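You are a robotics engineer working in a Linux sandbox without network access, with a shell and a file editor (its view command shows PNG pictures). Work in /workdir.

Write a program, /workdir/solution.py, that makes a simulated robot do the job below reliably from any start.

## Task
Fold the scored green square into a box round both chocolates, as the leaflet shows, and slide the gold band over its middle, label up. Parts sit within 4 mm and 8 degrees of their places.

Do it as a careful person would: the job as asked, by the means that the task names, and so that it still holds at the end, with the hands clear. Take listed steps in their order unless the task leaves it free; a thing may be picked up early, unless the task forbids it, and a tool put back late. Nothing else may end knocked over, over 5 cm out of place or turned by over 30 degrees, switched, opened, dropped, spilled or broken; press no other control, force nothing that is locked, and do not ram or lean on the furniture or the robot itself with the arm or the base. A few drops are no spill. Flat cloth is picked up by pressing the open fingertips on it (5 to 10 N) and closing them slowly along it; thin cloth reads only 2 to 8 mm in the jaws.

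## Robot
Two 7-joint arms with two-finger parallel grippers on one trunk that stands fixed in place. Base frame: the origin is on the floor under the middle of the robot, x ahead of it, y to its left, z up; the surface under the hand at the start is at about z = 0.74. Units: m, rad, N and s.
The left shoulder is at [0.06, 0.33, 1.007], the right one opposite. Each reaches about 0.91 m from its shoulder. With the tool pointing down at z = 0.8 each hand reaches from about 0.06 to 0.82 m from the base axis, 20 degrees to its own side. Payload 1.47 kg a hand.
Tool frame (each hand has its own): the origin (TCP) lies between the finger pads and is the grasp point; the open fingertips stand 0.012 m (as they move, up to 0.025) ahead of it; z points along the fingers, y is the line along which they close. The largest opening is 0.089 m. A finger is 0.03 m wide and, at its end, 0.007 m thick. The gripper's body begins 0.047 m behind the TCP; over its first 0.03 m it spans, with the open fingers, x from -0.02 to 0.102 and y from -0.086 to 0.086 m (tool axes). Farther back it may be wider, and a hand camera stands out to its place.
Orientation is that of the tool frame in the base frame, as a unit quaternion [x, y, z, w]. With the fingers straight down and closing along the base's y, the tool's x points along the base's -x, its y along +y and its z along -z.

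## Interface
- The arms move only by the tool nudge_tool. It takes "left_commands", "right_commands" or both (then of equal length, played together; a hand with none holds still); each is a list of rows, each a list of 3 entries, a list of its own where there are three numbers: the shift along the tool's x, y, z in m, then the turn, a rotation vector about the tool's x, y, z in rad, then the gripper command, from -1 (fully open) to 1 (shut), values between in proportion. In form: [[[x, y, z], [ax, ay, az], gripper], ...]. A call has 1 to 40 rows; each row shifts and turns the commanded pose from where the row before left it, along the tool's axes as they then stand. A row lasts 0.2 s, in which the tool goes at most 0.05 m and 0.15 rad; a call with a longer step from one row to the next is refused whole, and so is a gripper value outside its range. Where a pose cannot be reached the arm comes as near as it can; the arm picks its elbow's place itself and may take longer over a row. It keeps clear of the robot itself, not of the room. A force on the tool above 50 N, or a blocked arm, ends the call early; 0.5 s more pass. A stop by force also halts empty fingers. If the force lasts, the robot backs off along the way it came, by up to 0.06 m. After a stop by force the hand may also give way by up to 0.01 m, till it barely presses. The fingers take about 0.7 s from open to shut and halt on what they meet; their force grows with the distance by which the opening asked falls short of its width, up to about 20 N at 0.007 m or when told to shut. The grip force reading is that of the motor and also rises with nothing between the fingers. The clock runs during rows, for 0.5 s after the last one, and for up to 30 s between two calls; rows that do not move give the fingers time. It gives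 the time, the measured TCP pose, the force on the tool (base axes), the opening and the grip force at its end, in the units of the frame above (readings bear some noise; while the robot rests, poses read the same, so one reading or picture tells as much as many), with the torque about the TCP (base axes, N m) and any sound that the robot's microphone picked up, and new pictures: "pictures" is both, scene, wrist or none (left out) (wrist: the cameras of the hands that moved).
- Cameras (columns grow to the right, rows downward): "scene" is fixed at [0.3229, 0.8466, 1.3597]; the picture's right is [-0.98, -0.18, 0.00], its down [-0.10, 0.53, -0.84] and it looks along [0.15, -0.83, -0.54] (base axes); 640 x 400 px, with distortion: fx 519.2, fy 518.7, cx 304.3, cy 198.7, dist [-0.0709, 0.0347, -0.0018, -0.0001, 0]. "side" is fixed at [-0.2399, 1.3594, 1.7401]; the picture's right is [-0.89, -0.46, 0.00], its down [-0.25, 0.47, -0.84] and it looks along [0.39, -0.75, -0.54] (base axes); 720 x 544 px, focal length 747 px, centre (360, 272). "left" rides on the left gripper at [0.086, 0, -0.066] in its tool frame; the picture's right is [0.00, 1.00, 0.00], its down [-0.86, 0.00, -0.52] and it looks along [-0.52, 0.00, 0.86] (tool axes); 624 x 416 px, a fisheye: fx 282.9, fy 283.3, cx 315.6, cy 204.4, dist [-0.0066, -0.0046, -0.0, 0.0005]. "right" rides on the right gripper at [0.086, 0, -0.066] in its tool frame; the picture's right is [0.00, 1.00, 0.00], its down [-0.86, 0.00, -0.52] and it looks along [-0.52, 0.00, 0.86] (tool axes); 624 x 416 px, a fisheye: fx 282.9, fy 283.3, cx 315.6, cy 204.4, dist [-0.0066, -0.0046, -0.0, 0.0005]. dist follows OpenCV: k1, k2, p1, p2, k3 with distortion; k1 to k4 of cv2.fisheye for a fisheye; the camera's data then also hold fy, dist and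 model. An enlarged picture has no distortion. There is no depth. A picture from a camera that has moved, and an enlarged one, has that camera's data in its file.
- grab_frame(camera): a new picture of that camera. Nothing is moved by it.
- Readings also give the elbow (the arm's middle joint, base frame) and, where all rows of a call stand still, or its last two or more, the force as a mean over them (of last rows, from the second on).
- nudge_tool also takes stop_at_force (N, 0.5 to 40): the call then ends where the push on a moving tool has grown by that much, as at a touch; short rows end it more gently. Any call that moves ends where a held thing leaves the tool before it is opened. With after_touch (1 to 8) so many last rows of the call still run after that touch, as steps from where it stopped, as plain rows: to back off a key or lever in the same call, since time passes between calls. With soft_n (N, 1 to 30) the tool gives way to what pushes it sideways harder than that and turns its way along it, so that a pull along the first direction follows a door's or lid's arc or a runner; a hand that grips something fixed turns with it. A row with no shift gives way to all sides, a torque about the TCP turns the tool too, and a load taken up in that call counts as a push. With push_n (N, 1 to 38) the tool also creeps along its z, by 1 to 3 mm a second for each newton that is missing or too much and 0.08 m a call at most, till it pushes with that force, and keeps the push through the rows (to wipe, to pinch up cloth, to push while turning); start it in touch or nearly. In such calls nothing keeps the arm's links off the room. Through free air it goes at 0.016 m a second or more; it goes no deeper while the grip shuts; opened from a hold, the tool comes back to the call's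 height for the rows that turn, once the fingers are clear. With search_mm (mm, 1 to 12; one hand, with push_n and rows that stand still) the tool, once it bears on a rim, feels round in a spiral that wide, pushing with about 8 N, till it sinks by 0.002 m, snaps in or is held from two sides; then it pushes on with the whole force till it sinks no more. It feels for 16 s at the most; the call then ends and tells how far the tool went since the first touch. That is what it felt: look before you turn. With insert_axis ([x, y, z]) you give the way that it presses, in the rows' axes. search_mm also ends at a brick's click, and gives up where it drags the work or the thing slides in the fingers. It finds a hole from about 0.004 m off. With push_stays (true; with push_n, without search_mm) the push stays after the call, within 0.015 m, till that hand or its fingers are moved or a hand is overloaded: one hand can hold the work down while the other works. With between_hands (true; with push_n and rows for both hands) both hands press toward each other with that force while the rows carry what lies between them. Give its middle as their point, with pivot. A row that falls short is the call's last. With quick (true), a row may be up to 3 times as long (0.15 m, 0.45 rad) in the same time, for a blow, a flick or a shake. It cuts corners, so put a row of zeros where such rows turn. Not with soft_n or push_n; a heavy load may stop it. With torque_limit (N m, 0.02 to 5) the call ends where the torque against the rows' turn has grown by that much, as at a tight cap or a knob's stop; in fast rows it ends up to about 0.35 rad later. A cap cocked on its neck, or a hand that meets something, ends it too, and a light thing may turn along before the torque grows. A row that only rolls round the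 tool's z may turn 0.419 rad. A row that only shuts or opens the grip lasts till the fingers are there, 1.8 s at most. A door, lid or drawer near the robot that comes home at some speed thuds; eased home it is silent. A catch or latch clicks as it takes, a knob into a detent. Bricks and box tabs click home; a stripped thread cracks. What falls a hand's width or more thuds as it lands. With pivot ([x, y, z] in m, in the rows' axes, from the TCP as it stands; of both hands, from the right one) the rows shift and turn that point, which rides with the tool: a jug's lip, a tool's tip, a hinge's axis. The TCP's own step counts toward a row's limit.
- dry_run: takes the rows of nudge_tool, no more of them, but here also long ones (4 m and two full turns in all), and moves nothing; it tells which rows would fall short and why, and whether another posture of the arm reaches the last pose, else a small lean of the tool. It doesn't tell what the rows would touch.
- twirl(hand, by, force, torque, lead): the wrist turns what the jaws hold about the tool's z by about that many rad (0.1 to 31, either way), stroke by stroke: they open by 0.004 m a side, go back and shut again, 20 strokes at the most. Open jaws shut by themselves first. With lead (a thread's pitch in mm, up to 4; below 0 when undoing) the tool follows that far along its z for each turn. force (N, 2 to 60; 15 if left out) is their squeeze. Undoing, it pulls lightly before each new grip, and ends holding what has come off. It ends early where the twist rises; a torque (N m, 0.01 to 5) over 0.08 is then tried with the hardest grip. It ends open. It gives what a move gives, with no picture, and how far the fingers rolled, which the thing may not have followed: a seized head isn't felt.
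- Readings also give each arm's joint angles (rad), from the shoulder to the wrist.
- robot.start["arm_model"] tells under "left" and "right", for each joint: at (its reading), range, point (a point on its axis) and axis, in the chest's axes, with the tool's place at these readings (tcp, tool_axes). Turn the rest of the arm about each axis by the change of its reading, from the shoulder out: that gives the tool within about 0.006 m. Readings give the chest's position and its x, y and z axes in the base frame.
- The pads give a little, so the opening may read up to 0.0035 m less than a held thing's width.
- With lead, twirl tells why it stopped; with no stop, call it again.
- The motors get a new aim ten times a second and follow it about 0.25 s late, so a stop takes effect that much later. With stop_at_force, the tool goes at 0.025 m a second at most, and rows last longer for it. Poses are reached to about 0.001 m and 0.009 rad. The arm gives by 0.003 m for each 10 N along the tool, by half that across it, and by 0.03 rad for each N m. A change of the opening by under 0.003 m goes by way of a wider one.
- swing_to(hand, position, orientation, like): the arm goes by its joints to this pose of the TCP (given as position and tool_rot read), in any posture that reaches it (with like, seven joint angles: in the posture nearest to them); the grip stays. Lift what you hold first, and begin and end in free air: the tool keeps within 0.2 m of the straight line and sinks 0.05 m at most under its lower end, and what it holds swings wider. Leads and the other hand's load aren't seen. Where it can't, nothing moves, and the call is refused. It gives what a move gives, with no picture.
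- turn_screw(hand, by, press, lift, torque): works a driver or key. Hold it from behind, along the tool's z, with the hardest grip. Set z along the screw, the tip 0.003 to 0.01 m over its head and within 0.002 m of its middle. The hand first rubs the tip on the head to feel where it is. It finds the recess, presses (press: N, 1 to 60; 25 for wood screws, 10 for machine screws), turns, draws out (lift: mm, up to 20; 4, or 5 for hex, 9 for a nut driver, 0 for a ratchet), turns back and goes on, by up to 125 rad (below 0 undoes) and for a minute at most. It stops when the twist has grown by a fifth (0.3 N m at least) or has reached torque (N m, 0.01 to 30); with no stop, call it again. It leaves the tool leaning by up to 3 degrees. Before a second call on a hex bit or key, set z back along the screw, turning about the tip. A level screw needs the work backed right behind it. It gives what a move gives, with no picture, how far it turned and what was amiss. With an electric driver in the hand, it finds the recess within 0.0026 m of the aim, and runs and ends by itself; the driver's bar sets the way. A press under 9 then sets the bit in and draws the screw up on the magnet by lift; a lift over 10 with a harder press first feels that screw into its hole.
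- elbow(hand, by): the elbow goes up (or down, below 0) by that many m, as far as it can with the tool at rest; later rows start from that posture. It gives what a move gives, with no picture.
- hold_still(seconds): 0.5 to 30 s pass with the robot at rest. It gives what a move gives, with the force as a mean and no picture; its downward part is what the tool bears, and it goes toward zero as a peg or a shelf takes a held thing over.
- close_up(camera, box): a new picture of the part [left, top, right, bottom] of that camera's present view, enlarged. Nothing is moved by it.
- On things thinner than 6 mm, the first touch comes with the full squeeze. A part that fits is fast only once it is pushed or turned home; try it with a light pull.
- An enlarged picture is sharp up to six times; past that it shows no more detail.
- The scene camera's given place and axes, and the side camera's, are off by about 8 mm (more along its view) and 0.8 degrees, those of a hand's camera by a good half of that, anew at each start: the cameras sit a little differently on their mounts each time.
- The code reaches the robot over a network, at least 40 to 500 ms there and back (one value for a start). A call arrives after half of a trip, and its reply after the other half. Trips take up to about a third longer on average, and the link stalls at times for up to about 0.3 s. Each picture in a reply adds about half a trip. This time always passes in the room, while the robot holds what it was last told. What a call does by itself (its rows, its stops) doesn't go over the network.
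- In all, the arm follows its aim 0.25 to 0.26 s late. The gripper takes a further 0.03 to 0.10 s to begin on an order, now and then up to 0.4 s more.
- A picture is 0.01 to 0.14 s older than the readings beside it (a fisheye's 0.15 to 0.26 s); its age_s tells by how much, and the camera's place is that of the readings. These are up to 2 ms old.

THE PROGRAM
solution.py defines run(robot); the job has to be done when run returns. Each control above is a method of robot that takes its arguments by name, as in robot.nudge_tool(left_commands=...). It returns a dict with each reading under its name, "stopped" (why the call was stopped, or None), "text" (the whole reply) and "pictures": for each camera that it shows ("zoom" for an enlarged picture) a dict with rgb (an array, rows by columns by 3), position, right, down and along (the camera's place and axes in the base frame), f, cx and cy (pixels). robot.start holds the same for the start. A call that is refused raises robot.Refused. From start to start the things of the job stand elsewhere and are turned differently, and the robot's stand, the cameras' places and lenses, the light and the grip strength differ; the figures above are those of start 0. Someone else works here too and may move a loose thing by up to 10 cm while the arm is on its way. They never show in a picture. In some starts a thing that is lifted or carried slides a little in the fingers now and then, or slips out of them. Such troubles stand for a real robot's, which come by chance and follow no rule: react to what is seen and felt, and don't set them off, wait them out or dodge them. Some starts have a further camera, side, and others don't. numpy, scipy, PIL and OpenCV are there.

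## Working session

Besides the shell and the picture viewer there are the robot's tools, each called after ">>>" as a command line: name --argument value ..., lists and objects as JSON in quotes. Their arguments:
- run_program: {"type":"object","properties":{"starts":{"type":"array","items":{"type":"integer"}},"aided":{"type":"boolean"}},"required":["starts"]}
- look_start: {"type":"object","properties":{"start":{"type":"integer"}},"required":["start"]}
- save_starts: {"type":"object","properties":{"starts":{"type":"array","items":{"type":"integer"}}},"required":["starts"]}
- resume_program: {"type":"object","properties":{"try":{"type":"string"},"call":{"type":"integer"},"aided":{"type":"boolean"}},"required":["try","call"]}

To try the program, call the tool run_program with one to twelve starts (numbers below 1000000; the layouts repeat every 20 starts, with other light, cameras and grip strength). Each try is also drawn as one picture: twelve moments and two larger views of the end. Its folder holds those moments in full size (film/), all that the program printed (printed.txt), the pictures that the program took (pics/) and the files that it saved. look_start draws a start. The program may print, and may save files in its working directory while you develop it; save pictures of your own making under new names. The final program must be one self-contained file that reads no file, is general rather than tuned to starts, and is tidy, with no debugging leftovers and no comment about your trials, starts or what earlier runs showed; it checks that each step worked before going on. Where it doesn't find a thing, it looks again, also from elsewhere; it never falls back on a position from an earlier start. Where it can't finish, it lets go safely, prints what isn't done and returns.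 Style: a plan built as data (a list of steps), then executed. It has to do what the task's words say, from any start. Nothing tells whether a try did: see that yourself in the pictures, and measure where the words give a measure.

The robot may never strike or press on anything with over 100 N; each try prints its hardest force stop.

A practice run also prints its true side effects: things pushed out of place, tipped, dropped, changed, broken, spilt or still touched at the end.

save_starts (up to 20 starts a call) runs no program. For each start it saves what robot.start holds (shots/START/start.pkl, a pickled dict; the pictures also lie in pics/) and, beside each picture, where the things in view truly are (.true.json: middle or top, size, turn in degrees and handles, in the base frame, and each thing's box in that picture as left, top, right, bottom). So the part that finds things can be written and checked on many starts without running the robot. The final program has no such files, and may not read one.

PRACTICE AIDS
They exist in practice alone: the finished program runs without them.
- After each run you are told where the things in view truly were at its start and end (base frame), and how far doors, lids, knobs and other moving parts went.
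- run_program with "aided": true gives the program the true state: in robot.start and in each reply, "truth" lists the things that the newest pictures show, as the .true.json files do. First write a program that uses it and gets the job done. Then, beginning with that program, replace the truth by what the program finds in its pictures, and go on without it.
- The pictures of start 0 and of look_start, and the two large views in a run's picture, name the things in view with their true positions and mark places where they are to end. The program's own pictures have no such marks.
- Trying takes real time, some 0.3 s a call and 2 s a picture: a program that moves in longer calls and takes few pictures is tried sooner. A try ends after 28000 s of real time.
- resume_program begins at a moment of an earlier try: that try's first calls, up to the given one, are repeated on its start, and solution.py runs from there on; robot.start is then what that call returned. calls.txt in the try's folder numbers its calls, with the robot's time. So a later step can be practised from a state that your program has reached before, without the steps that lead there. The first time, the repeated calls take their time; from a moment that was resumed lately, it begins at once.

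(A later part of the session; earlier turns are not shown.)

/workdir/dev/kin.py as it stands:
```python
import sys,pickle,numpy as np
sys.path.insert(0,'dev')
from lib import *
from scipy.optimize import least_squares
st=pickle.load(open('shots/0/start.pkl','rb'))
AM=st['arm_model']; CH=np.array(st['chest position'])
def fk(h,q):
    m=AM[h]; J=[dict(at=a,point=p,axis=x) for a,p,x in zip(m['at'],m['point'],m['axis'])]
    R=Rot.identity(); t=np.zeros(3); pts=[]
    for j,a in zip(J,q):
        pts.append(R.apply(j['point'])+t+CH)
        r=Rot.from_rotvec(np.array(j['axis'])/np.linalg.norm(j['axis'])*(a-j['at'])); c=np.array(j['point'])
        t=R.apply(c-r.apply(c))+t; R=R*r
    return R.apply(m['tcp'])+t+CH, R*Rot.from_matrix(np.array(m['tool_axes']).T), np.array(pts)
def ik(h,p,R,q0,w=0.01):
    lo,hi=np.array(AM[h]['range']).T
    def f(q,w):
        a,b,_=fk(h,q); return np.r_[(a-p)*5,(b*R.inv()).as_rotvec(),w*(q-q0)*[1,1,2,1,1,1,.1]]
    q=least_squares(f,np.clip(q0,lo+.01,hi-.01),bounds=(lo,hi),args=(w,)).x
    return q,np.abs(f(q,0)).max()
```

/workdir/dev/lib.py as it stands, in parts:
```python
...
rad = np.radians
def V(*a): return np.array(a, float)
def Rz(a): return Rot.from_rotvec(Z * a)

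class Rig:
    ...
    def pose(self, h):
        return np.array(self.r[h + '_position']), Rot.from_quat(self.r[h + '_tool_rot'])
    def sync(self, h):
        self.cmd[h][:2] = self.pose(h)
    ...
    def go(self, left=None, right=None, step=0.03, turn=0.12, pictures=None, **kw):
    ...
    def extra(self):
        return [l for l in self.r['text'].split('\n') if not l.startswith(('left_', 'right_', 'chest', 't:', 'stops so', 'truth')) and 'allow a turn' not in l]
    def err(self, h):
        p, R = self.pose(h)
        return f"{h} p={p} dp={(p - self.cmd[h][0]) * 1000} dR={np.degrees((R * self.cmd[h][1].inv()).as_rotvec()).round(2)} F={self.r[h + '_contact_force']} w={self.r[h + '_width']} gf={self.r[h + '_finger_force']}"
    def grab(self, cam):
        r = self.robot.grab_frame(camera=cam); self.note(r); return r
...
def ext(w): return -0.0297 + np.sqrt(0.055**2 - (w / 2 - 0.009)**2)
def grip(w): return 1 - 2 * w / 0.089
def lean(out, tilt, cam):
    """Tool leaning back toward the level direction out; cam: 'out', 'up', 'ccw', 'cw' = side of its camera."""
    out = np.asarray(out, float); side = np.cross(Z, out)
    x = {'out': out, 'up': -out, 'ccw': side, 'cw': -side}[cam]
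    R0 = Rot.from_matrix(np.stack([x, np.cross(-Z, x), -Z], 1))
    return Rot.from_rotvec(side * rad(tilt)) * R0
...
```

```bash
cd /workdir; echo $PYTHONPATH; python3 dev/post.py
```

```text
[0.3655 0.141  1.0807] [0.3654, 0.1407, 1.0806] [-0.0006  1.     -0.0001 -0.0003]
[0.41 0.2  0.76]
left  down                   [ 0.25  0.13  0.1   2.6  -0.03  0.41 -2.76] elbow [0.15 0.3  1.29] wrist [0.34 0.23 1.01]
left  down                   [ 1.5   0.31 -1.06  2.57  0.6   0.49  3.05] elbow [0.11 0.22 1.28] wrist [0.33 0.19 1.01]
right down                   [ 0.63  0.88  0.48  1.45 -0.46  0.92 -1.9 ] elbow [ 0.25 -0.16  1.16] wrist [0.39 0.13 1.01]
left  up50 +y                [-0.15  0.31  0.01  2.5   1.18  0.96 -2.74] elbow [0.2  0.35 1.27] wrist [0.38 0.37 0.97]
left  up50 +y                [-0.38  0.78  0.03  2.14 -2.1  -0.95  0.27] elbow [0.29 0.42 1.18] wrist [0.43 0.47 0.86]
right up50 -y                [ 0.55  0.66  0.36  1.95  1.8   0.38 -2.5 ] elbow [ 0.24 -0.2   1.21] wrist [0.36 0.02 0.97]
right up50 -y                [ 0.22  0.96  0.45  1.85 -1.51 -0.41  0.44] elbow [ 0.32 -0.25  1.14] wrist [ 0.44 -0.06  0.87]
right up50 -y                [-0.05  1.06  0.82  2.1  -0.64 -0.21 -0.61] elbow [ 0.33 -0.3   1.12] wrist [ 0.37 -0.06  0.87]
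right up50 -y                [-0.01  1.14  1.13  1.75  2.03 -0.22  3.05] elbow [ 0.34 -0.29  1.11] wrist [0.42 0.03 0.98]
left  short ccw 8            [-0.94  0.17  1.01  2.68 -0.02  0.36 -3.05] elbow [0.14 0.37 1.29] wrist [0.33 0.31 1.  ]
left  short ccw 8            [0.08 0.09 0.06 2.67 0.36 0.39 2.95] elbow [0.14 0.32 1.29] wrist [0.34 0.29 1.01]
right short cw 8             [ 0.37  0.69  0.57  1.88 -0.46  0.6  -1.96] elbow [ 0.26 -0.22  1.21] wrist [0.38 0.03 0.99]
right short cw 8             [ 0.85  0.59  0.05  1.9   0.11  0.55 -2.34] elbow [ 0.19 -0.17  1.22] wrist [0.36 0.04 1.  ]
left  far long 8             [ 0.14  0.33  0.15  2.27 -0.02  0.68  1.87] elbow [0.2  0.3  1.27] wrist [0.43 0.22 1.01]
left  near long 8            [ 0.44 -0.04 -0.05  2.89 -0.33  0.17  2.28] elbow [0.1  0.31 1.3 ] wrist [0.26 0.25 1.  ]
right far long 8             [-1.77 -1.74  1.22  0.97  1.98  1.88  2.05] elbow [ 0.16 -0.05  0.98] wrist [0.44 0.16 1.01]
right far long 8             [ 0.65  1.08  0.43  1.04 -0.29  1.17  2.57] elbow [ 0.27 -0.14  1.1 ] wrist [0.46 0.14 1.01]
right near long 8            [-1.1  -1.77  1.43  1.62  1.7   1.6   2.02] elbow [-0.03 -0.05  0.96] wrist [0.25 0.17 0.99]
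left  short ccw 30           [-1.56  0.84  1.26  2.62 -0.65  0.5  -2.87] elbow [0.11 0.56 1.19] wrist [0.34 0.41 0.96]
left  short ccw 30           [-0.24  0.57 -0.06  2.17 -2.32 -0.76 -1.01] elbow [0.26 0.38 1.23] wrist [0.45 0.45 0.94]
left  short ccw 30           [-0.06  0.16  0.02  2.59  0.95  0.66  2.26] elbow [0.16 0.33 1.29] wrist [0.36 0.34 1.  ]
right short cw 30            [-0.03  0.84  0.82  2.09 -0.8   0.17 -1.86] elbow [ 0.3  -0.3   1.18] wrist [ 0.39 -0.06  0.94]
right short cw 30            [-1.17 -1.4   1.73  2.04  2.02  1.4   2.98] elbow [-0.   -0.04  1.05] wrist [0.34 0.02 0.98]
right short cw 30            [0.67 0.56 0.25 2.06 1.   0.24 3.05] elbow [ 0.21 -0.2   1.23] wrist [0.33 0.01 0.98]
right short cw 30            [ 0.3   0.64  0.6   2.13  0.39  0.1  -2.78] elbow [ 0.25 -0.24  1.22] wrist [ 0.34 -0.02  0.96]
left  far long 30            [0.11 0.58 0.16 1.87 0.05 1.2  1.8 ] elbow [0.26 0.3  1.22] wrist [0.53 0.22 1.01]
left  near long 30           [ 0.39 -0.01 -0.01  2.81 -2.22  0.23 -2.15] elbow [0.11 0.31 1.3 ] wrist [0.28 0.24 1.01]
left  near long 30           [-1.15 -0.73  1.64  3.02 -0.79 -0.58  3.05] elbow [0.03 0.13 1.22] wrist [0.22 0.28 0.97]
left  near long 30           [ 0.86  0.2   0.02  3.03  0.78 -0.58  1.69] elbow [0.13 0.25 1.28] wrist [0.16 0.21 0.94]
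left  near long 30           [ 2.15  0.54 -1.21  2.73  2.51  0.09  0.13] elbow [0.01 0.16 1.25] wrist [0.22 0.12 0.97]
right far long 30 NONE
right near long 30           [ 0.83  0.72  0.43  1.78 -1.16  0.83 -2.7 ] elbow [ 0.2  -0.15  1.2 ] wrist [0.26 0.13 0.99]
right near long 30           [-0.87 -1.96  1.43  1.76  1.65  1.33  2.15] elbow [-0.08 -0.09  0.9 ] wrist [0.17 0.16 0.94]
right near long 30           [ 1.11  1.2   0.48  0.97  2.05 -1.13  0.26] elbow [ 0.17 -0.06  1.07] wrist [0.21 0.27 0.96]
[0.41 0.3  0.76]
left  down                   [ 0.02  0.08  0.06  2.68 -0.01  0.38 -3.05] elbow [0.13 0.33 1.3 ] wrist [0.33 0.31 1.01]
right down                   [-1.82 -1.71  1.04  0.56  2.1   1.72 -2.31] elbow [ 0.18 -0.06  0.99] wrist [0.36 0.24 1.01]
right down                   [ 1.02  1.27  0.12  0.64 -0.12  1.24 -2.04] elbow [ 0.21 -0.07  1.05] wrist [0.38 0.23 1.01]
right down                   [-1.94 -1.84  0.44  0.61  2.7   1.86 -2.2 ] elbow [ 0.19 -0.06  0.98] wrist [0.37 0.24 1.01]
left  up50 +y                [-0.46  0.36  0.04  2.4   0.91  1.06 -2.74] elbow [0.2  0.4  1.26] wrist [0.38 0.47 0.97]
left  up50 +y                [-0.55  0.85 -0.01  1.95 -2.31 -1.09  0.32] elbow [0.28 0.46 1.16] wrist [0.43 0.57 0.86]
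right up50 -y                [-1.23 -1.6   1.76  1.77  2.53  1.36 -1.62] elbow [ 0.01 -0.04  0.99] wrist [0.33 0.08 0.92]
right up50 -y                [ 0.2   1.21  0.79  1.69 -1.08 -0.07 -0.09] elbow [ 0.33 -0.24  1.08] wrist [0.4  0.03 0.86]
right up50 -y                [ 0.25  1.13  0.79  1.8  -0.36 -0.14 -0.72] elbow [ 0.32 -0.22  1.1 ] wrist [0.36 0.04 0.88]
right up50 -y                [ 0.3   1.34  1.16  1.28  2.1  -0.4   2.91] elbow [ 0.32 -0.2   1.05] wrist [0.43 0.13 0.98]
right up50 -y                [ 0.82  0.83  0.22  1.63  1.69  0.33 -2.24] elbow [ 0.22 -0.14  1.17] wrist [0.35 0.11 0.95]
right up50 -y                [ 0.38  1.27  0.91  1.16  2.79 -0.35  2.37] elbow [ 0.31 -0.18  1.06] wrist [0.46 0.12 0.96]
left  short ccw 8            [-1.49  0.33  1.22  2.64 -0.41  0.46 -3.05] elbow [0.12 0.44 1.28] wrist [0.33 0.41 1.  ]
left  short ccw 8            [-0.21  0.09  0.06  2.65  0.31  0.44  2.7 ] elbow [0.14 0.34 1.29] wrist [0.34 0.37 1.01]
right short cw 8             [-1.38 -1.76  1.37  1.4   1.92  1.68 -2.73] elbow [ 0.06 -0.04  0.96] wrist [0.34 0.17 1.  ]
right short cw 8             [ 0.78  0.84  0.27  1.48 -0.18  0.73 -2.06] elbow [ 0.23 -0.14  1.16] wrist [0.37 0.13 1.  ]
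left  far long 8             [ 0.21  0.73 -0.22  1.69 -2.95 -0.89 -1.67] elbow [0.29 0.29 1.19] wrist [0.58 0.31 0.99]
left  far long 8             [-0.07  0.29  0.13  2.34 -0.05  0.66  1.67] elbow [0.19 0.33 1.27] wrist [0.43 0.31 1.01]
left  near long 8            [ 0.3   0.2  -0.21  2.48 -3.05 -0.33 -1.56] elbow [0.17 0.31 1.28] wrist [0.39 0.3  1.01]
left  near long 8            [ 0.24 -0.12 -0.19  2.99 -0.23  0.13  1.85] elbow [0.08 0.34 1.3 ] wrist [0.24 0.32 0.99]
right far long 8 NONE
right near long 8            [-1.41 -1.83  1.15  1.08  1.92  1.7   2.32] elbow [ 0.06 -0.04  0.95] wrist [0.26 0.25 1.  ]
left  short ccw 30           [-1.79  0.95  1.28  2.51 -0.7   0.75 -3.05] elbow [0.05 0.58 1.17] wrist [0.33 0.5  0.97]
left  short ccw 30           [-0.45  0.65 -0.08  2.01 -2.47 -0.88 -1.05] elbow [0.26 0.43 1.21] wrist [0.45 0.55 0.94]
left  short ccw 30           [-0.38  0.21  0.04  2.5   0.73  0.77  2.18] elbow [0.16 0.37 1.28] wrist [0.37 0.44 1.  ]
right short cw 30            [-1.23 -1.62  1.63  1.74  2.15  1.44 -3.01] elbow [ 0.01 -0.04  0.99] wrist [0.33 0.1  0.97]
right short cw 30            [ 0.57  0.79  0.45  1.82  0.15  0.19 -2.46] elbow [ 0.25 -0.18  1.18] wrist [0.35 0.06 0.95]
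right short cw 30            [ 0.9   0.73  0.11  1.76  0.81  0.3  -2.91] elbow [ 0.2  -0.14  1.19] wrist [0.34 0.09 0.96]
left  far long 30            [-0.07  0.54  0.14  1.94 -0.04  1.19  1.67] elbow [0.26 0.34 1.23] wrist [0.53 0.31 1.01]
left  near long 30           [ 0.11 -0.06 -0.04  2.83 -2.9   0.16 -1.75] elbow [0.1  0.33 1.3 ] wrist [0.29 0.31 1.01]
right far long 30 NONE
right near long 30           [ 1.02  0.99  0.38  1.28 -1.03  0.99 -2.86] elbow [ 0.19 -0.09  1.13] wrist [0.24 0.23 0.98]
right near long 30           [-1.21 -2.02  1.09  1.26  1.78  1.48  2.4 ] elbow [ 0.01 -0.06  0.9 ] wrist [0.18 0.24 0.95]
```

```bash
cd /workdir; cat > dev/post.py <<'E'
from kin import *
def nat(h,p,R):
    """solutions with the elbow in the vertical plane (j3 small)"""
    az=np.arctan2(p[1]-(.33 if h=='left' else -.33),p[0]-.06)*(-1 if h=='left' else 1)
    lo,hi=np.array(AM[h]['range']).T; lo[6]=-9; hi[6]=9; best=None
    for j5 in (-2,0,2):
        def f(q):
            a,b,_=fk(h,q); return np.r_[(a-p)*5,(b*R.inv()).as_rotvec(),q[2]*.05]
        l=lo.copy(); l[5]=0
        r=least_squares(f,np.array([az,.3,0,2,j5,.6,0.]),bounds=(l,hi),max_nfev=60)
        if best is None or r.cost<best.cost: best=r
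        if r.cost<1e-8: break
    q=best.x; q[6]=(q[6]+np.pi)%(2*np.pi)-np.pi
    return q if best.cost<1e-5 else q*np.nan
def az(a): return V(np.cos(rad(a)),np.sin(rad(a)),0)
if __name__=='__main__':
  for W in (V(.42,.24,.76),V(.42,.32,.76)):
   for a in (90,105,120):
    A,B=az(a),az(a-90); print('W',W,'A',a)
    for h,name,pp,R in [('left','hold',(-.02*A,.04*A),lean(A,47,'up')),('right','hold',(.02*A,-.04*A),lean(-A,47,'up')),
      ('left','short',(.11*A,.04*A),lean(A,25,'out')),('right','short',(-.11*A,-.04*A),lean(-A,25,'out')),
      ('left','far',(.12*B,.03*B),lean(B,25,'out')),('left','near',(-.12*B,-.03*B),lean(-B,25,'out')),('right','near',(-.12*B,-.03*B),lean(-B,25,'out'))]:
        print(f'  {h:5s} {name:6s}',*[nat(h,W+p,R).round(2) for p in pp])
E
time python3 dev/post.py
```

```text
W [0.42 0.24 0.76] A 90
  left  hold   [-0.07  0.29  0.    2.49  1.19  0.9  -2.68] [-0.25  0.32  0.    2.45  1.04  0.97 -2.7 ]
  right hold   [ 0.98  0.81  0.    1.64  1.66  0.42 -2.1 ] [ 0.9   0.69  0.    1.84  1.75  0.48 -2.26]
  left  short  [-0.23  0.18  0.    2.53  0.72  0.67  0.72] [-0.02  0.15  0.    2.57  0.85  0.6   0.8 ]
  right short  [0.89 0.56 0.   2.01 0.89 0.35 1.65] [0.95 0.69 0.   1.8  0.73 0.38 1.88]
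  left  far    [0.16 0.68 0.   1.68 0.07 1.22 0.12] [0.19 0.44 0.   2.09 0.09 1.05 0.12]
  left  near   [ 0.22 -0.16  0.    2.95 -2.28  0.12 -0.66] [ 0.13  0.08  0.    2.67 -2.25  0.07 -0.76]
  right near   [ 1.28  0.72  0.    1.7  -0.67  0.71 -1.36] [ 1.14  0.8   0.    1.55 -0.64  0.7  -1.52]
W [0.42 0.24 0.76] A 105
  left  hold   [-0.04  0.23  0.    2.59  1.49  0.8  -2.7 ] [-0.24  0.22  0.    2.61  1.31  0.86 -2.73]
  right hold   [ 0.91  0.84  0.    1.59  1.38  0.64 -2.07] [ 0.81  0.75  0.    1.73  1.4   0.68 -2.18]
  left  short  [-0.21  0.07 -0.    2.69  0.93  0.55  0.78] [ 0.03  0.09 -0.    2.67  1.07  0.48  0.87]
  right short  [0.8  0.64 0.   1.84 0.76 0.56 1.47] [0.9  0.74 0.   1.68 0.69 0.56 1.64]
  left  far    [0.06 0.64 0.   1.75 0.15 1.18 0.24] [0.13 0.42 0.   2.13 0.19 1.01 0.25]
  left  near   [ 0.44 -0.15  0.    2.97 -1.64  0.28 -0.85] [ 0.21  0.05  0.    2.73 -1.77  0.2  -0.94]
  right near   [ 1.21  0.6  -0.    1.92 -0.81  0.49 -1.5 ] [ 1.09  0.74 -0.    1.69 -0.7   0.51 -1.73]
W [0.42 0.24 0.76] A 120
  left  hold   [ 0.02  0.19  0.    2.66  1.83  0.7  -2.75] [-0.18  0.13  0.    2.75  1.66  0.76 -2.78]
  right hold   [ 0.85  0.91  0.    1.45  1.15  0.86 -2.08] [ 0.75  0.87  0.    1.53  1.12  0.91 -2.15]
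  left  short  [-0.12 -0.04 -0.    2.84  1.21  0.43  0.83] [ 0.12  0.05 -0.    2.74  1.35  0.35  0.93]
  right short  [0.74 0.77 0.   1.6  0.63 0.78 1.33] [0.85 0.82 0.   1.52 0.62 0.76 1.45]
  left  far    [-0.03  0.58  0.    1.86  0.23  1.11  0.35] [0.07 0.38 0.   2.19 0.29 0.96 0.38]
  left  near   [ 0.63 -0.06  0.    2.87 -1.23  0.42 -0.83] [ 0.32  0.06  0.    2.73 -1.41  0.33 -0.95]
  right near   [ 1.1   0.53  0.    2.07 -0.95  0.29 -1.67] [ 1.04  0.7   0.    1.79 -0.69  0.33 -2.01]
W [0.42 0.32 0.76] A 90
  left  hold   [-0.31  0.33  0.    2.43  0.99  0.99 -2.7 ] [-0.46  0.38  0.    2.35  0.85  1.06 -2.71]
  right hold   [ 1.05  1.    0.    1.33  1.42  0.38 -1.78] [ 1.    0.85  0.    1.57  1.61  0.41 -2.03]
  left  short  [-0.44  0.25  0.    2.42  0.59  0.76  0.64] [-0.26  0.19  0.    2.52  0.7   0.68  0.71]
  right short  [0.96 0.71 0.   1.76 0.7  0.38 1.91] [1.01 0.87 0.   1.49 0.53 0.46 2.14]
  left  far    [0.02 0.66 0.   1.71 0.01 1.21 0.01] [0.02 0.42 0.   2.12 0.01 1.04 0.01]
  left  near   [ 0.01 -0.16  0.    2.92 -3.04  0.06 -0.09] [ 0.    0.09  0.    2.61 -3.02  0.   -0.12]
  right near   [ 1.33  0.97  0.    1.24 -0.55  0.9  -1.47] [ 1.2   1.09  0.    1.04 -0.52  0.92 -1.64]
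W [0.42 0.32 0.76] A 105
  left  hold   [-0.3   0.26  0.    2.54  1.24  0.88 -2.7 ] [-0.48  0.28  0.    2.51  1.08  0.94 -2.72]
  right hold   [ 0.98  1.04  0.    1.25  1.23  0.62 -1.82] [ 0.91  0.92  0.    1.46  1.31  0.65 -1.98]
  left  short  [-0.46  0.14  0.    2.59  0.75  0.65  0.71] [-0.24  0.12  0.    2.62  0.89  0.57  0.79]
  right short  [0.88 0.8  0.   1.57 0.65 0.6  1.68] [0.96 0.94 0.   1.34 0.56 0.65 1.85]
  left  far    [-0.08  0.64  0.    1.74  0.08  1.19  0.13] [-0.04  0.41  0.    2.14  0.11  1.03  0.14]
  left  near   [ 0.03 -0.2   0.    3.   -2.15  0.15 -0.72] [-0.07  0.05  0.    2.72 -2.19  0.1  -0.78]
  right near   [ 1.27  0.8  -0.    1.57 -0.65  0.63 -1.63] [ 1.17  0.97 -0.    1.28 -0.55  0.69 -1.84]
W [0.42 0.32 0.76] A 120
  left  hold   [-0.26  0.2   0.    2.64  1.55  0.78 -2.73] [-0.47  0.19  0.    2.67  1.36  0.84 -2.75]
  right hold   [ 0.92  1.14  0.    1.05  1.05  0.89 -1.85] [ 0.83  1.05  0.    1.2   1.06  0.92 -1.96]
  left  short  [-0.43  0.03 -0.    2.75  0.97  0.53  0.77] [-0.18  0.06 -0.    2.72  1.12  0.46  0.87]
  right short  [0.82 0.95 0.   1.28 0.56 0.86 1.51] [0.92 1.05 0.   1.11 0.53 0.88 1.64]
  left  far    [-0.17  0.6   0.    1.81  0.16  1.14  0.25] [-0.1   0.38  0.    2.18  0.21  0.99  0.27]
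  left  near   [ 0.27 -0.17  0.    2.99 -1.54  0.31 -0.85] [ 0.01  0.03  0.    2.77 -1.72  0.22 -0.92]
  right near   [ 1.19  0.7   0.    1.78 -0.72  0.41 -1.84] [ 1.12  0.91  0.    1.42 -0.52  0.5  -2.12]
real	0m15.420s
user	0m13.982s
sys	0m0.700s
```

```bash
cd /workdir; cat > dev/lib2.py <<'E'

def az(a): return V(np.cos(rad(a)), np.sin(rad(a)), 0)
MM = 0.001
TABLE = 0.740
SPOT, SPOT_YAW = V(.42, .28, TABLE), 100
HAND = {1: 'left', -1: 'right'}
TIP = 0.0246
def tilt(R, toward, deg): return Rot.from_rotvec(np.cross(Z, toward) * rad(deg)) * R

class Frame:
    """Card frame in mm, turned by 180 degrees for s = -1, so that the hand of side s is at +x."""
    def __init__(self, c, yaw, s=1):
        self.c, self.yaw = V(c[0], c[1], TABLE), yaw
        self.X = az(yaw) * s; self.Y = np.cross(Z, self.X); self.s = s
    def side(self, s): return Frame(self.c, self.yaw, s)
    def __call__(self, x, y, z): return self.c + (self.X * x + self.Y * y + Z * z) * MM
def at(P, R, pt, g=1, n=1): return (P - R.apply(np.array(pt) * MM), R, g, n)

LIKE = {
 ('left', 'hold'): [-0.4, 0.3, 0, 2.2, 1.1, 1.1, -2.7], ('right', 'hold'): [0.8, 0.6, 0, 1.6, 1.3, 0.7, -2.2],
 ('left', 'end'): [-0.4, 0.1, 0, 2.3, 0.6, 0.9, 0.9], ('right', 'end'): [0.8, 0.5, 0, 1.7, 0.5, 0.8, 1.8],
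 ('left', 'side'): [0, 0.4, 0, 1.8, 0.1, 1.3, 0.2], ('right', 'side'): [1.0, 0.5, 0, 1.7, -0.5, 0.9, -1.7],
 ('left', 'down'): [0, 0, 0, 2.2, 0, 1, 0], ('right', 'down'): [0.6, 0.2, 0, 1.9, 0, 1, -2.4]}

class Job(Rig):
    def swing(self, h, p, R, like):
        self.r = self.robot.swing_to(hand=h, position=list(map(float, p)), orientation=R.as_quat().tolist(), like=LIKE[h, like] if isinstance(like, str) else like)
        self.cmd[h][:2] = [np.array(p), R]
        if self.r['stopped'] or np.linalg.norm(self.pose(h)[0] - p) > .004: print('  SWING', self.err(h), self.extra())
        self.sync(h)
    def mv(self, h, way, **kw): return self.go(**{h: way}, **kw)
    def see(self, tag, cams=('left', 'right')):
        F = [self.r[h + '_contact_force'] for h in ('left', 'right')]
        seen = {}
        for c in cams: self.grab(c); seen.update(self.fresh)
        self.fresh = seen
        T = seen; s = ''
        for grp in (('right back tab', 'right front tab', 'left back tab', 'left front tab'), ('right wall', 'left wall'), ('right point', 'left point'), ('back wall', 'front wall'), ('back point', 'front point')):
            s += ' '.join('%3.0f' % T[k]['now'] if k in T else '  ?' for k in grp) + ' |'
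        c = self.truth['scored green square']
        print(f"{tag:14s} {s} {c['centre']} {c['yaw']:.0f} t{c['tilt']} F{F}")
    def card(self, s=1):
        c = self.truth['scored green square']
        return Frame(c['centre'], (c['yaw'] - SPOT_YAW + 90) % 180 - 90 + SPOT_YAW, s)
    def park(self, s, R, like):
        h = HAND[s]; p = Frame(SPOT, SPOT_YAW, s)(190, 0, 170)
        self.mv(h, [(V(*self.cmd[h][0][:2], max(p[2], self.cmd[h][0][2])), None), (p, None)], step=.04)
        self.swing(h, p, R, like)
    def press(self, h, force=3, extra=1.0):
        self.mv(h, [(self.cmd[h][0] - Z * .012, None)], step=.002, stop_at_force=force)
        self.mv(h, [(self.cmd[h][0] - Z * extra * MM, None)])
    def hold(self, s, x, y, t=47):
        K = self.card(s); R = lean(K.X, t, 'up'); c = (-15, 0, 24.6)
        self.mv(HAND[s], [at(K(x + 30, y, 90), R, c), at(K(x, y, 40), R, c), at(K(x, y, 7), R, c)])
        self.press(HAND[s])
    def turn_card(self):
        K = self.card(); w = 0.07
        R = lambda K: lean(-K.Y, 0, 'out')
        self.swing('left', K(0, 0, 200), R(K), 'down')
        self.mv('left', [(K(0, 0, 80), R(K), grip(w)), (K(0, 0, 8) + Z * ext(w), R(K))])
        self.press('left', 5, 1); print(self.err('left'))
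        G = Frame(SPOT, SPOT_YAW)
        self.mv('left', [(V(*SPOT[:2], self.cmd['left'][0][2]), R(G))], step=.01, turn=.08); print(self.err('left'))
        self.mv('left', [(G(0, 0, 130), None)])
    def tab(self, s, k, upto=130, show=False):
        h = HAND[s]; K = self.card(s)
        R = tilt(lean(K.X, 0, 'out'), K.Y * k, 25)
        pt = (0, 44.5 * np.sign(R.apply([0, 1, 0]) @ K.Y * k), 12.3)
        P = lambda n, z: at(K(62, k * (30.4 + n), z), R, pt, -1)
        self.mv(h, [P(30, 50), P(27, 5)])
        self.mv(h, [P(18, 5), P(12, 11)], step=.003)
        if show: self.see('  tab low', [HAND[-s]])
        arc = [P(15 * np.cos(rad(a)), 2 + 15 * np.sin(rad(a))) for a in range(70, upto + 1, 15)]
        self.mv(h, arc + [arc[-1][:3] + (3,)], step=.003)
        if show: self.see('  tab over', [HAND[-s]])
        self.mv(h, [P(-8, 22), P(0, 50)], step=.01)
    def wall(self, s, out, edge, reach, upto, show=False):
        h = HAND[s]; K = self.card(s); o = {'end': K.X, 'side': -K.Y}[out]
        P = lambda u, z, t, n=1: at(K(0, 0, z) + o * (edge + u) * MM, lean(o, t, 'out'), (-15, 0, 24.6), 1, n)
        self.mv(h, [P(reach + 25, 70, 20), P(reach + 10, 12, 20)])
        self.mv(h, [P(reach - 3, 12, 20), P(reach - 11, 23, 25)], step=.003)
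        if show: self.see('  lifted', [HAND[-s]])
        self.mv(h, [P(20, 22, 30)], step=.004)
        if show: self.see('  u20', [HAND[-s]])
        arc = [P(21 * np.cos(rad(a)) + .5, .8 + 21 * np.sin(rad(a)), 30) for a in np.linspace(85, upto, 5)]
        self.mv(h, arc + [arc[-1][:3] + (4,)], step=.004)
        if show: self.see('  over', [HAND[-s]])
        self.mv(h, [P(5, 23, 30), P(35, 26, 30), P(50, 90, 30)], step=.015)
E
cat > dev/e6.py <<'E'

def run(robot):
    g = Job(robot); G = Frame(SPOT, SPOT_YAW)
    g.swing('right', G.side(-1)(260, 0, 220), lean(-G.X, 47, 'up'), 'hold')
    g.see('start')
    g.turn_card(); g.see('turned')
    g.park(1, lean(G.X, 0, 'out'), 'end')
    g.hold(-1, 10, 0); g.see('held')
    g.tab(1, 1, show=True); g.tab(1, -1, show=True); g.see('tabs')
    g.park(-1, lean(-G.X, 0, 'out'), 'end'); g.park(1, lean(G.X, 47, 'up'), 'hold')
    g.hold(1, 10, 0)
    g.tab(-1, 1); g.tab(-1, -1); g.see('tabs')
    g.wall(-1, 'end', 45, 53.5, 96, True); g.see('short')
    g.park(1, lean(G.X, 20, 'out'), 'end'); g.park(-1, lean(-G.X, 47, 'up'), 'hold')
    g.hold(-1, 10, 0); g.see('held')
    g.wall(1, 'end', 45, 53.5, 96); g.see('short')
E
cat > dev/mk.sh <<'E'
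#!/bin/bash
cd /workdir; cat "$@" > solution.py; python3 -m py_compile solution.py && echo built
E
dev/mk.sh dev/lib.py dev/lib2.py dev/e6.py
```

```text
built
```

>>> run_program --starts '[9]' --aided true

```text
start 9: the program ran to its end; ended at 131 s after 75 calls; force stops 1, the hardest at 50 N; side effects: swap card is still touched; picture: runs/011_start9/film.png
truly, at the start (base frame, m): scored green square middle [0.418, 0.191, 0.741], turned 173.0 degrees; gold paper band middle [0.534, 0.031, 0.758], turned 35.0 degrees; round chocolate middle [0.64, -0.218, 0.749], turned -166.0 degrees; round chocolate middle [0.608, -0.099, 0.749], turned -47.0 degrees; swap trimmings board middle [0.439, -0.156, 0.743], turned -89.0 degrees; scored green square back point middle [0.409, 0.118, 0.751], turned to 16.0 degrees (shut 90.0, open 0.0); scored green square left back tab middle [0.468, 0.146, 0.746], turned to 22.0 degrees (shut 90.0, open 0.0); scored green square back wall middle [0.413, 0.145, 0.743], turned to 9.0 degrees (shut 90.0, open 0.0); scored green square left point middle [0.498, 0.181, 0.749], turned to 16.0 degrees (shut 90.0, open 0.0); scored green square left wall middle [0.475, 0.184, 0.743], turned to 8.9 degrees (shut 90.0, open 0.0); scored green square left front tab middle [0.477, 0.223, 0.746], turned to 22.0 degrees (shut 90.0, open 0.0); scored green square right back tab middle [0.358, 0.159, 0.746], turned to 22.0 degrees (shut 90.0, open 0.0); scored green square front point middle [0.426, 0.263, 0.751], turned to 16.0 degrees (shut 86.0, open 0.0); scored green square front wall middle [0.423, 0.236, 0.743], turned to 9.0 degrees (shut 90.0, open 0.0); scored green square right wall middle [0.36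, 0.197, 0.743], turned to 8.9 degrees (shut 90.0, open 0.0); scored green square right point middle [0.337, 0.2, 0.749], turned to 16.0 degrees (shut 90.0, open 0.0)
truly, at the end (base frame, m): scored green square middle [0.434, 0.233, 0.741], turned 131.0 degrees; gold paper band middle [0.534, 0.031, 0.758], turned 35.0 degrees; round chocolate middle [0.64, -0.218, 0.749], turned -166.0 degrees; round chocolate middle [0.608, -0.099, 0.749], turned -47.0 degrees; scored green square right wall middle [0.396, 0.276, 0.743], turned to 11.0 degrees (shut 90.0, open 0.0); scored green square back wall middle [0.4, 0.202, 0.742], turned to 7.5 degrees (shut 90.0, open 0.0); scored green square front wall middle [0.469, 0.263, 0.742], turned to 5.4 degrees (shut 90.0, open 0.0); scored green square right back tab middle [0.369, 0.249, 0.746], turned to 22.0 degrees (shut 90.0, open 0.0); scored green square right front tab middle [0.427, 0.3, 0.744], turned to 8.3 degrees (shut 90.0, open 0.0); scored green square right point middle [0.381, 0.293, 0.751], turned to 17.4 degrees (shut 90.0, open 0.0); scored green square left wall middle [0.471, 0.192, 0.749], turned to 42.6 degrees (shut 90.0, open 0.0); scored green square left back tab middle [0.44, 0.174, 0.754], turned to 65.7 degrees (shut 90.0, open 0.0); scored green square back point middle [0.38, 0.184, 0.75], turned to 16.0 degrees (shut 90.0, open 0.0); scored green square front point middle [0.49, 0.281, 0.749], turned to 16.0 degrees (shut 86.0, open 0.0); scored green square left front tab middle [0.497, 0.22, 0.75], turned to 21.8 degrees (shut 90.0, open 0.0); scored green square left point middle [0.481, 0.18, 0.768], turned to 18.1 degrees (shut 90.0, open 0.0)
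truly, parts that move: scored green square back point turns from 90 (shut) to 0 (open) degrees: 16 at the start, 16 to 16 on the way, 16 at the end; scored green square left back tab turns from 90 (shut) to 0 (open) degrees: 22 at the start, 22 to 128.7 on the way, 65.7 at the end; scored green square back wall turns from 90 (shut) to 0 (open) degrees: 9 at the start, 5.8 to 9.4 on the way, 7.5 at the end; scored green square left point turns from 90 (shut) to 0 (open) degrees: 16 at the start, 16 to 20.2 on the way, 18.1 at the end; scored green square left wall turns from 90 (shut) to 0 (open) degrees: 8.9 at the start, 5 to 94.4 on the way, 42.6 at the end; scored green square left front tab turns from 90 (shut) to 0 (open) degrees: 22 at the start, 21.8 to 22 on the way, 21.8 at the end; scored green square right back tab turns from 90 (shut) to 0 (open) degrees: 22 at the start, 22 to 22 on the way, 22 at the end; scored green square front point turns from 86 (shut) to 0 (open) degrees: 16 at the start, 16 to 16 on the way, 16 at the end
6  16 |  9   6 | 16  16 | [0.411, 0.258, 0.741] 129 t0 F[[-0.1, -0.1, -0.6], [0.6, -0.7, 2.4]]
  tab over      22   8  22  22 |  5   9 | 16  16 |  9   6 | 16  16 | [0.411, 0.258, 0.741] 129 t0 F[[0.2, -0.4, 0.1], [0.8, 0.3, 3.2]]
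tabs            22   8  22  22 |  5   9 | 16  16 |  9   6 | 16  16 | [0.411, 0.258, 0.741] 129 t0 F[[0.2, -1.5, 0.2], [-0.1, 0.3, 3.7]]
  SHORT ['right p=[0.4633 0.177  0.8533] dp=[ -4.023  -46.8303  78.3459] dR=[  3.77  -8.16 -10.14] F=[0.7, 0.5, -0.1] w=0.0596 gf=0.0'] ['right hand out of reach, approached as far as the arm can: row 4 (row 4: the arm is stretched; short by 0.004 m and 0.017 rad)']
  SHORT ['right p=[0.4613 0.1773 0.85  ] dp=[  5.6342 -37.0905  69.0459] dR=[ 3.67 -7.9  -9.79] F=[0.0, -0.3, 0.8] w=0.0884 gf=0.0'] ['right hand out of reach, approached as far as the arm can: row 2 (row 2: the arm is stretched; short by 0.005 m and 0.0 rad)']
  SHORT ['right p=[0.4576 0.1782 0.8404] dp=[ 18.7531 -22.5709  56.9552] dR=[ 3.58 -7.01 -8.84] F=[-0.6, 1.0, 0.4] w=0.0884 gf=0.1'] ['right hand out of reach, approached as far as the arm can: row 6 (row 6: the arm is stretched; short by 0.004 m and 0.017 rad)']
  SHORT ['right p=[0.4564 0.1777 0.8385] dp=[ 10.06   -29.1387  18.5459] dR=[ 3.52 -7.   -8.31] F=[-0.5, 0.0, 0.0] w=0.0884 gf=0.0'] ['right hand out of reach, approached as far as the arm can: row 1 (row 1: the arm is stretched; short by 0.007 m and 0.035 rad)']
tabs            22   8  66  22 |  5   8 | 16  16 |  9   6 | 16  16 | [0.411, 0.258, 0.741] 129 t0 F[[0.4, -0.8, 2.7], [1.2, -0.3, 1.1]]
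  lifted        22   8  66  22 |  5  24 | 16  20 |  9   6 | 16  16 | [0.411, 0.258, 0.741] 129 t0 F[[0.4, 0.2, 3.1], [1.0, 0.3, -0.4]]
  u20           22   8  66  22 |  5  48 | 16  19 |  9   6 | 16  16 | [0.411, 0.258, 0.741] 129 t0 F[[-0.6, -0.2, 3.2], [0.2, 0.4, 0.6]]
  over          22   8  66  22 |  5  94 | 16  18 |  6   5 | 16  16 | [0.411, 0.259, 0.741] 129 t0 F[[-0.5, 0.5, 4.0], [0.3, -1.2, -1.2]]
short           22   8  66  22 |  5  48 | 16  18 |  7   5 | 16  16 | [0.411, 0.259, 0.741] 129 t0 F[[0.1, 0.2, 3.6], [0.2, -0.1, 0.3]]
held            22   8  66  22 |  5  47 | 16  18 |  7   5 | 16  16 | [0.411, 0.259, 0.741] 129 t0 F[[-0.2, -0.8, -0.3], [-0.7, -0.5, 1.8]]
  stopped: stopped in row 7 (left hand): the force on the tool passed its limit at 50 N (the readings are from after the 
short           22   8  66  22 | 11  43 | 17  18 |  8   5 | 16  16 | [0.434, 0.233, 0.741] 131 t0 F[[-0.3, -0.5, -0.2], [0.5, 0.3, 0.3]]
```

```bash
cd /workdir; cut -c1-260 runs/011_start9/printed.txt | head -20; cut -c1-200 runs/011_start9/calls.txt | head -80
```

```text
start           22   ?  22  22 |  9   9 | 16  16 |  9   9 | 16  16 | [0.418, 0.191, 0.741] 173 t0 F[[1.0, 0.0, 0.2], [0.0, -0.8, 0.0]]
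left p=[0.4175 0.1912 0.7595] dp=[-0.5  0.   0.7] dR=[0. 0. 0.] F=[-0.7, -1.0, 6.5] w=0.0708 gf=0.9
left p=[0.4187 0.2804 0.7589] dp=[-1.3  0.4  0.1] dR=[-0.35  0.08  0.33] F=[-0.5, 1.0, 4.7] w=0.0727 gf=1.2
turned          22   9  22  22 |  5   9 | 16  16 |  9   6 | 16  16 | [0.411, 0.258, 0.741] 129 t0 F[[0.2, 0.3, 0.4], [-0.2, -0.1, 0.0]]
held            22   9  22  22 |  5   9 | 16  16 |  9   6 | 16  16 | [0.411, 0.258, 0.741] 129 t0 F[[1.8, -0.2, -0.2], [0.0, -0.7, 2.9]]
  SHORT ['left p=[0.3541 0.2909 0.7955] dp=[-0.577  -1.2697 20.5459] dR=[ 0.36 -0.01 -0.07] F=[0.4, 0.2, 0.9] w=0.0865 gf=0.0'] ["left hand out of reach, approached as far as the arm can: row 9 (row 9: the arm would meet the robot's body; short by 0.021 m and 
  SHORT ['left p=[0.3542 0.2911 0.7958] dp=[-12.1342 -10.5095  14.8459] dR=[ 0.36 -0.01 -0.07] F=[0.6, -1.0, 0.4] w=0.0865 gf=0.1'] ["left hand out of reach, approached as far as the arm can: row 3 (row 3: the arm would meet the robot's body; short by 0.003 m 
  tab low       22   9  22  22 |  5   9 | 16  16 |  9   6 | 16  16 | [0.411, 0.258, 0.741] 129 t0 F[[0.6, -1.0, 0.4], [-0.9, -0.3, 2.3]]
  SHORT ['left p=[0.3573 0.2934 0.7941] dp=[-25.8531 -21.8291  10.6552] dR=[-0.11 -0.15 -0.12] F=[-0.4, 0.1, -0.4] w=0.0865 gf=0.1'] ["left hand out of reach, approached as far as the arm can: row 4 (row 4: the arm would meet the robot's body; short by 0.003 m
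  tab over      22   9  22  22 |  5   9 | 16  16 |  9   6 | 16  16 | [0.411, 0.258, 0.741] 129 t0 F[[-0.4, 0.1, -0.4], [0.1, 0.0, 3.3]]
  tab low       22   8  22  22 |  5   9 | 16  16 |  9   6 | 16  16 | [0.411, 0.258, 0.741] 129 t0 F[[-0.1, -0.1, -0.6], [0.6, -0.7, 2.4]]
  tab over      22   8  22  22 |  5   9 | 16  16 |  9   6 | 16  16 | [0.411, 0.258, 0.741] 129 t0 F[[0.2, -0.4, 0.1], [0.8, 0.3, 3.2]]
tabs            22   8  22  22 |  5   9 | 16  16 |  9   6 | 16  16 | [0.411, 0.258, 0.741] 129 t0 F[[0.2, -1.5, 0.2], [-0.1, 0.3, 3.7]]
  SHORT ['right p=[0.4633 0.177  0.8533] dp=[ -4.023  -46.8303  78.3459] dR=[  3.77  -8.16 -10.14] F=[0.7, 0.5, -0.1] w=0.0596 gf=0.0'] ['right hand out of reach, approached as far as the arm can: row 4 (row 4: the arm is stretched; short by 0.004 m and 0.017 
  SHORT ['right p=[0.4613 0.1773 0.85  ] dp=[  5.6342 -37.0905  69.0459] dR=[ 3.67 -7.9  -9.79] F=[0.0, -0.3, 0.8] w=0.0884 gf=0.0'] ['right hand out of reach, approached as far as the arm can: row 2 (row 2: the arm is stretched; short by 0.005 m and 0.0 rad)'
  SHORT ['right p=[0.4576 0.1782 0.8404] dp=[ 18.7531 -22.5709  56.9552] dR=[ 3.58 -7.01 -8.84] F=[-0.6, 1.0, 0.4] w=0.0884 gf=0.1'] ['right hand out of reach, approached as far as the arm can: row 6 (row 6: the arm is stretched; short by 0.004 m and 0.017 rad
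  SHORT ['right p=[0.4564 0.1777 0.8385] dp=[ 10.06   -29.1387  18.5459] dR=[ 3.52 -7.   -8.31] F=[-0.5, 0.0, 0.0] w=0.0884 gf=0.0'] ['right hand out of reach, approached as far as the arm can: row 1 (row 1: the arm is stretched; short by 0.007 m and 0.035 rad
tabs            22   8  66  22 |  5   8 | 16  16 |  9   6 | 16  16 | [0.411, 0.258, 0.741] 129 t0 F[[0.4, -0.8, 2.7], [1.2, -0.3, 1.1]]
  lifted        22   8  66  22 |  5  24 | 16  20 |  9   6 | 16  16 | [0.411, 0.258, 0.741] 129 t0 F[[0.4, 0.2, 3.1], [1.0, 0.3, -0.4]]
  u20           22   8  66  22 |  5  48 | 16  19 |  9   6 | 16  16 | [0.411, 0.258, 0.741] 129 t0 F[[-0.6, -0.2, 3.2], [0.2, 0.4, 0.6]]
1 2.2 s swing_to
2 2.3 s grab_frame
3 2.4 s grab_frame
4 7.5 s swing_to
5 9.3 s nudge_tool
6 11.4 s nudge_tool
7 12.2 s nudge_tool
8 16.5 s nudge_tool
9 18.4 s nudge_tool
10 18.4 s grab_frame
11 18.6 s grab_frame
12 21.4 s nudge_tool
13 25.1 s swing_to
14 28.2 s nudge_tool
15 30.0 s nudge_tool
16 30.8 s nudge_tool
17 30.8 s grab_frame
18 30.9 s grab_frame
19 34.5 s nudge_tool
20 35.7 s nudge_tool
21 35.8 s grab_frame
22 37.2 s nudge_tool
23 37.3 s grab_frame
24 39.3 s nudge_tool
25 41.9 s nudge_tool
26 43.9 s nudge_tool
27 44.0 s grab_frame
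28 47.4 s nudge_tool
29 47.5 s grab_frame
30 48.9 s nudge_tool
31 49.0 s grab_frame
32 49.1 s grab_frame
33 52.1 s nudge_tool
34 58.4 s swing_to
35 60.6 s nudge_tool
36 66.1 s swing_to
37 68.9 s nudge_tool
38 70.6 s nudge_tool
39 71.4 s nudge_tool
40 72.9 s nudge_tool
41 74.0 s nudge_tool
42 75.9 s nudge_tool
43 76.8 s nudge_tool
44 79.4 s nudge_tool
45 81.4 s nudge_tool
46 84.8 s nudge_tool
47 86.2 s nudge_tool
48 86.2 s grab_frame
49 86.4 s grab_frame
50 88.6 s nudge_tool
51 91.0 s nudge_tool
52 91.0 s grab_frame
53 92.9 s nudge_tool
54 93.0 s grab_frame
55 96.2 s nudge_tool
56 96.3 s grab_frame
57 98.7 s nudge_tool
58 98.8 s grab_frame
59 98.9 s grab_frame
60 102.1 s nudge_tool
61 107.2 s swing_to
62 108.8 s nudge_tool
63 113.3 s swing_to
64 115.7 s nudge_tool
65 117.6 s nudge_tool
66 118.4 s nudge_tool
67 118.5 s grab_frame
68 118.6 s grab_frame
69 121.1 s nudge_tool
70 123.5 s nudge_tool
71 125.2 s nudge_tool
72 128.4 s nudge_tool
73 130.8 s nudge_tool
74 130.9 s grab_frame
75 131.1 s grab_frame
```

View /workdir/runs/011_start9/film.png

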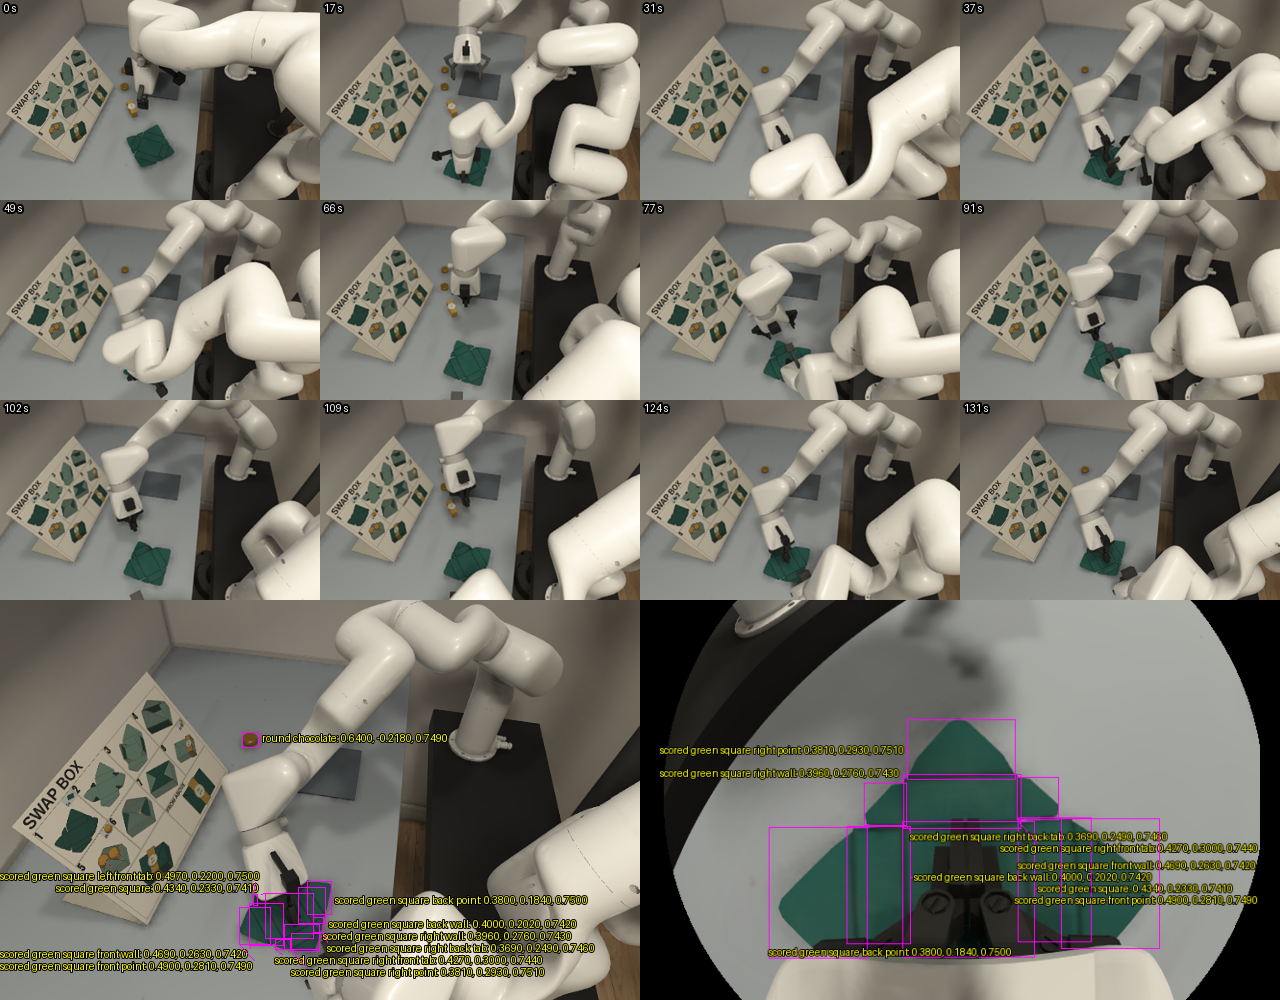

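```bash
cd /workdir; cat > dev/e7.py <<'E'

def run(robot):
    g = Job(robot); G = Frame(SPOT, SPOT_YAW)
    g.swing('right', G.side(-1)(360, 0, 220), lean(-G.X, 47, 'up'), 'hold')
    g.see('start')
    K = g.card(); g.swing('left', K(0, 0, 200), lean(-K.Y, 0, 'out'), 'down')
    def trial(w, dia, F, d, a, step, turn):
        g.grab('left'); K = g.card(); R = Rz(rad(dia)) * lean(-K.Y, 0, 'out')
        g.mv('left', [(K(0, 0, 30) + Z * ext(w), R, grip(w), 3), (K(0, 0, 6) + Z * ext(w), R)])
        g.press('left', 2, (F - 2) * .3); F0 = g.r['left_contact_force']
        g.mv('left', [(g.cmd['left'][0] + d * MM, Rz(rad(a)) * R)], step=step, turn=turn); F1 = g.r['left_contact_force'], g.r['left_moment']
        g.mv('left', [(g.cmd['left'][0] + Z * .06, None)]); g.grab('left'); K2 = g.card()
        print(f'w={w} dia={dia} F={F} step={step},{turn} asked {d} {a} got {(K2.c - K.c) / MM} {(K2.yaw - K.yaw + 90) % 180 - 90}', F0, F1)
    O = V(0, 0, 0)
    trial(.07, 0, 2, O, -20, .01, .08); trial(.07, 0, 12, O, -20, .01, .08)
    trial(.07, 0, 5, O, -20, .01, .02); trial(.07, 0, 5, O, -20, .01, .14)
    trial(.07, 0, 2, V(0, 40, 0), 0, .01, .08); trial(.07, 0, 12, V(0, 40, 0), 0, .01, .08); trial(.07, 0, 5, V(0, -40, 0), 0, .003, .08)
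    trial(.07, 30, 5, O, 20, .01, .08); trial(.08, 0, 5, O, 20, .01, .08); trial(.08, 30, 5, O, -20, .01, .08)
    trial(.03, 0, 5, V(0, 40, 0), 0, .01, .08)
    g.see('end')
E
dev/mk.sh dev/lib.py dev/lib2.py dev/e7.py
```

```text
built
```

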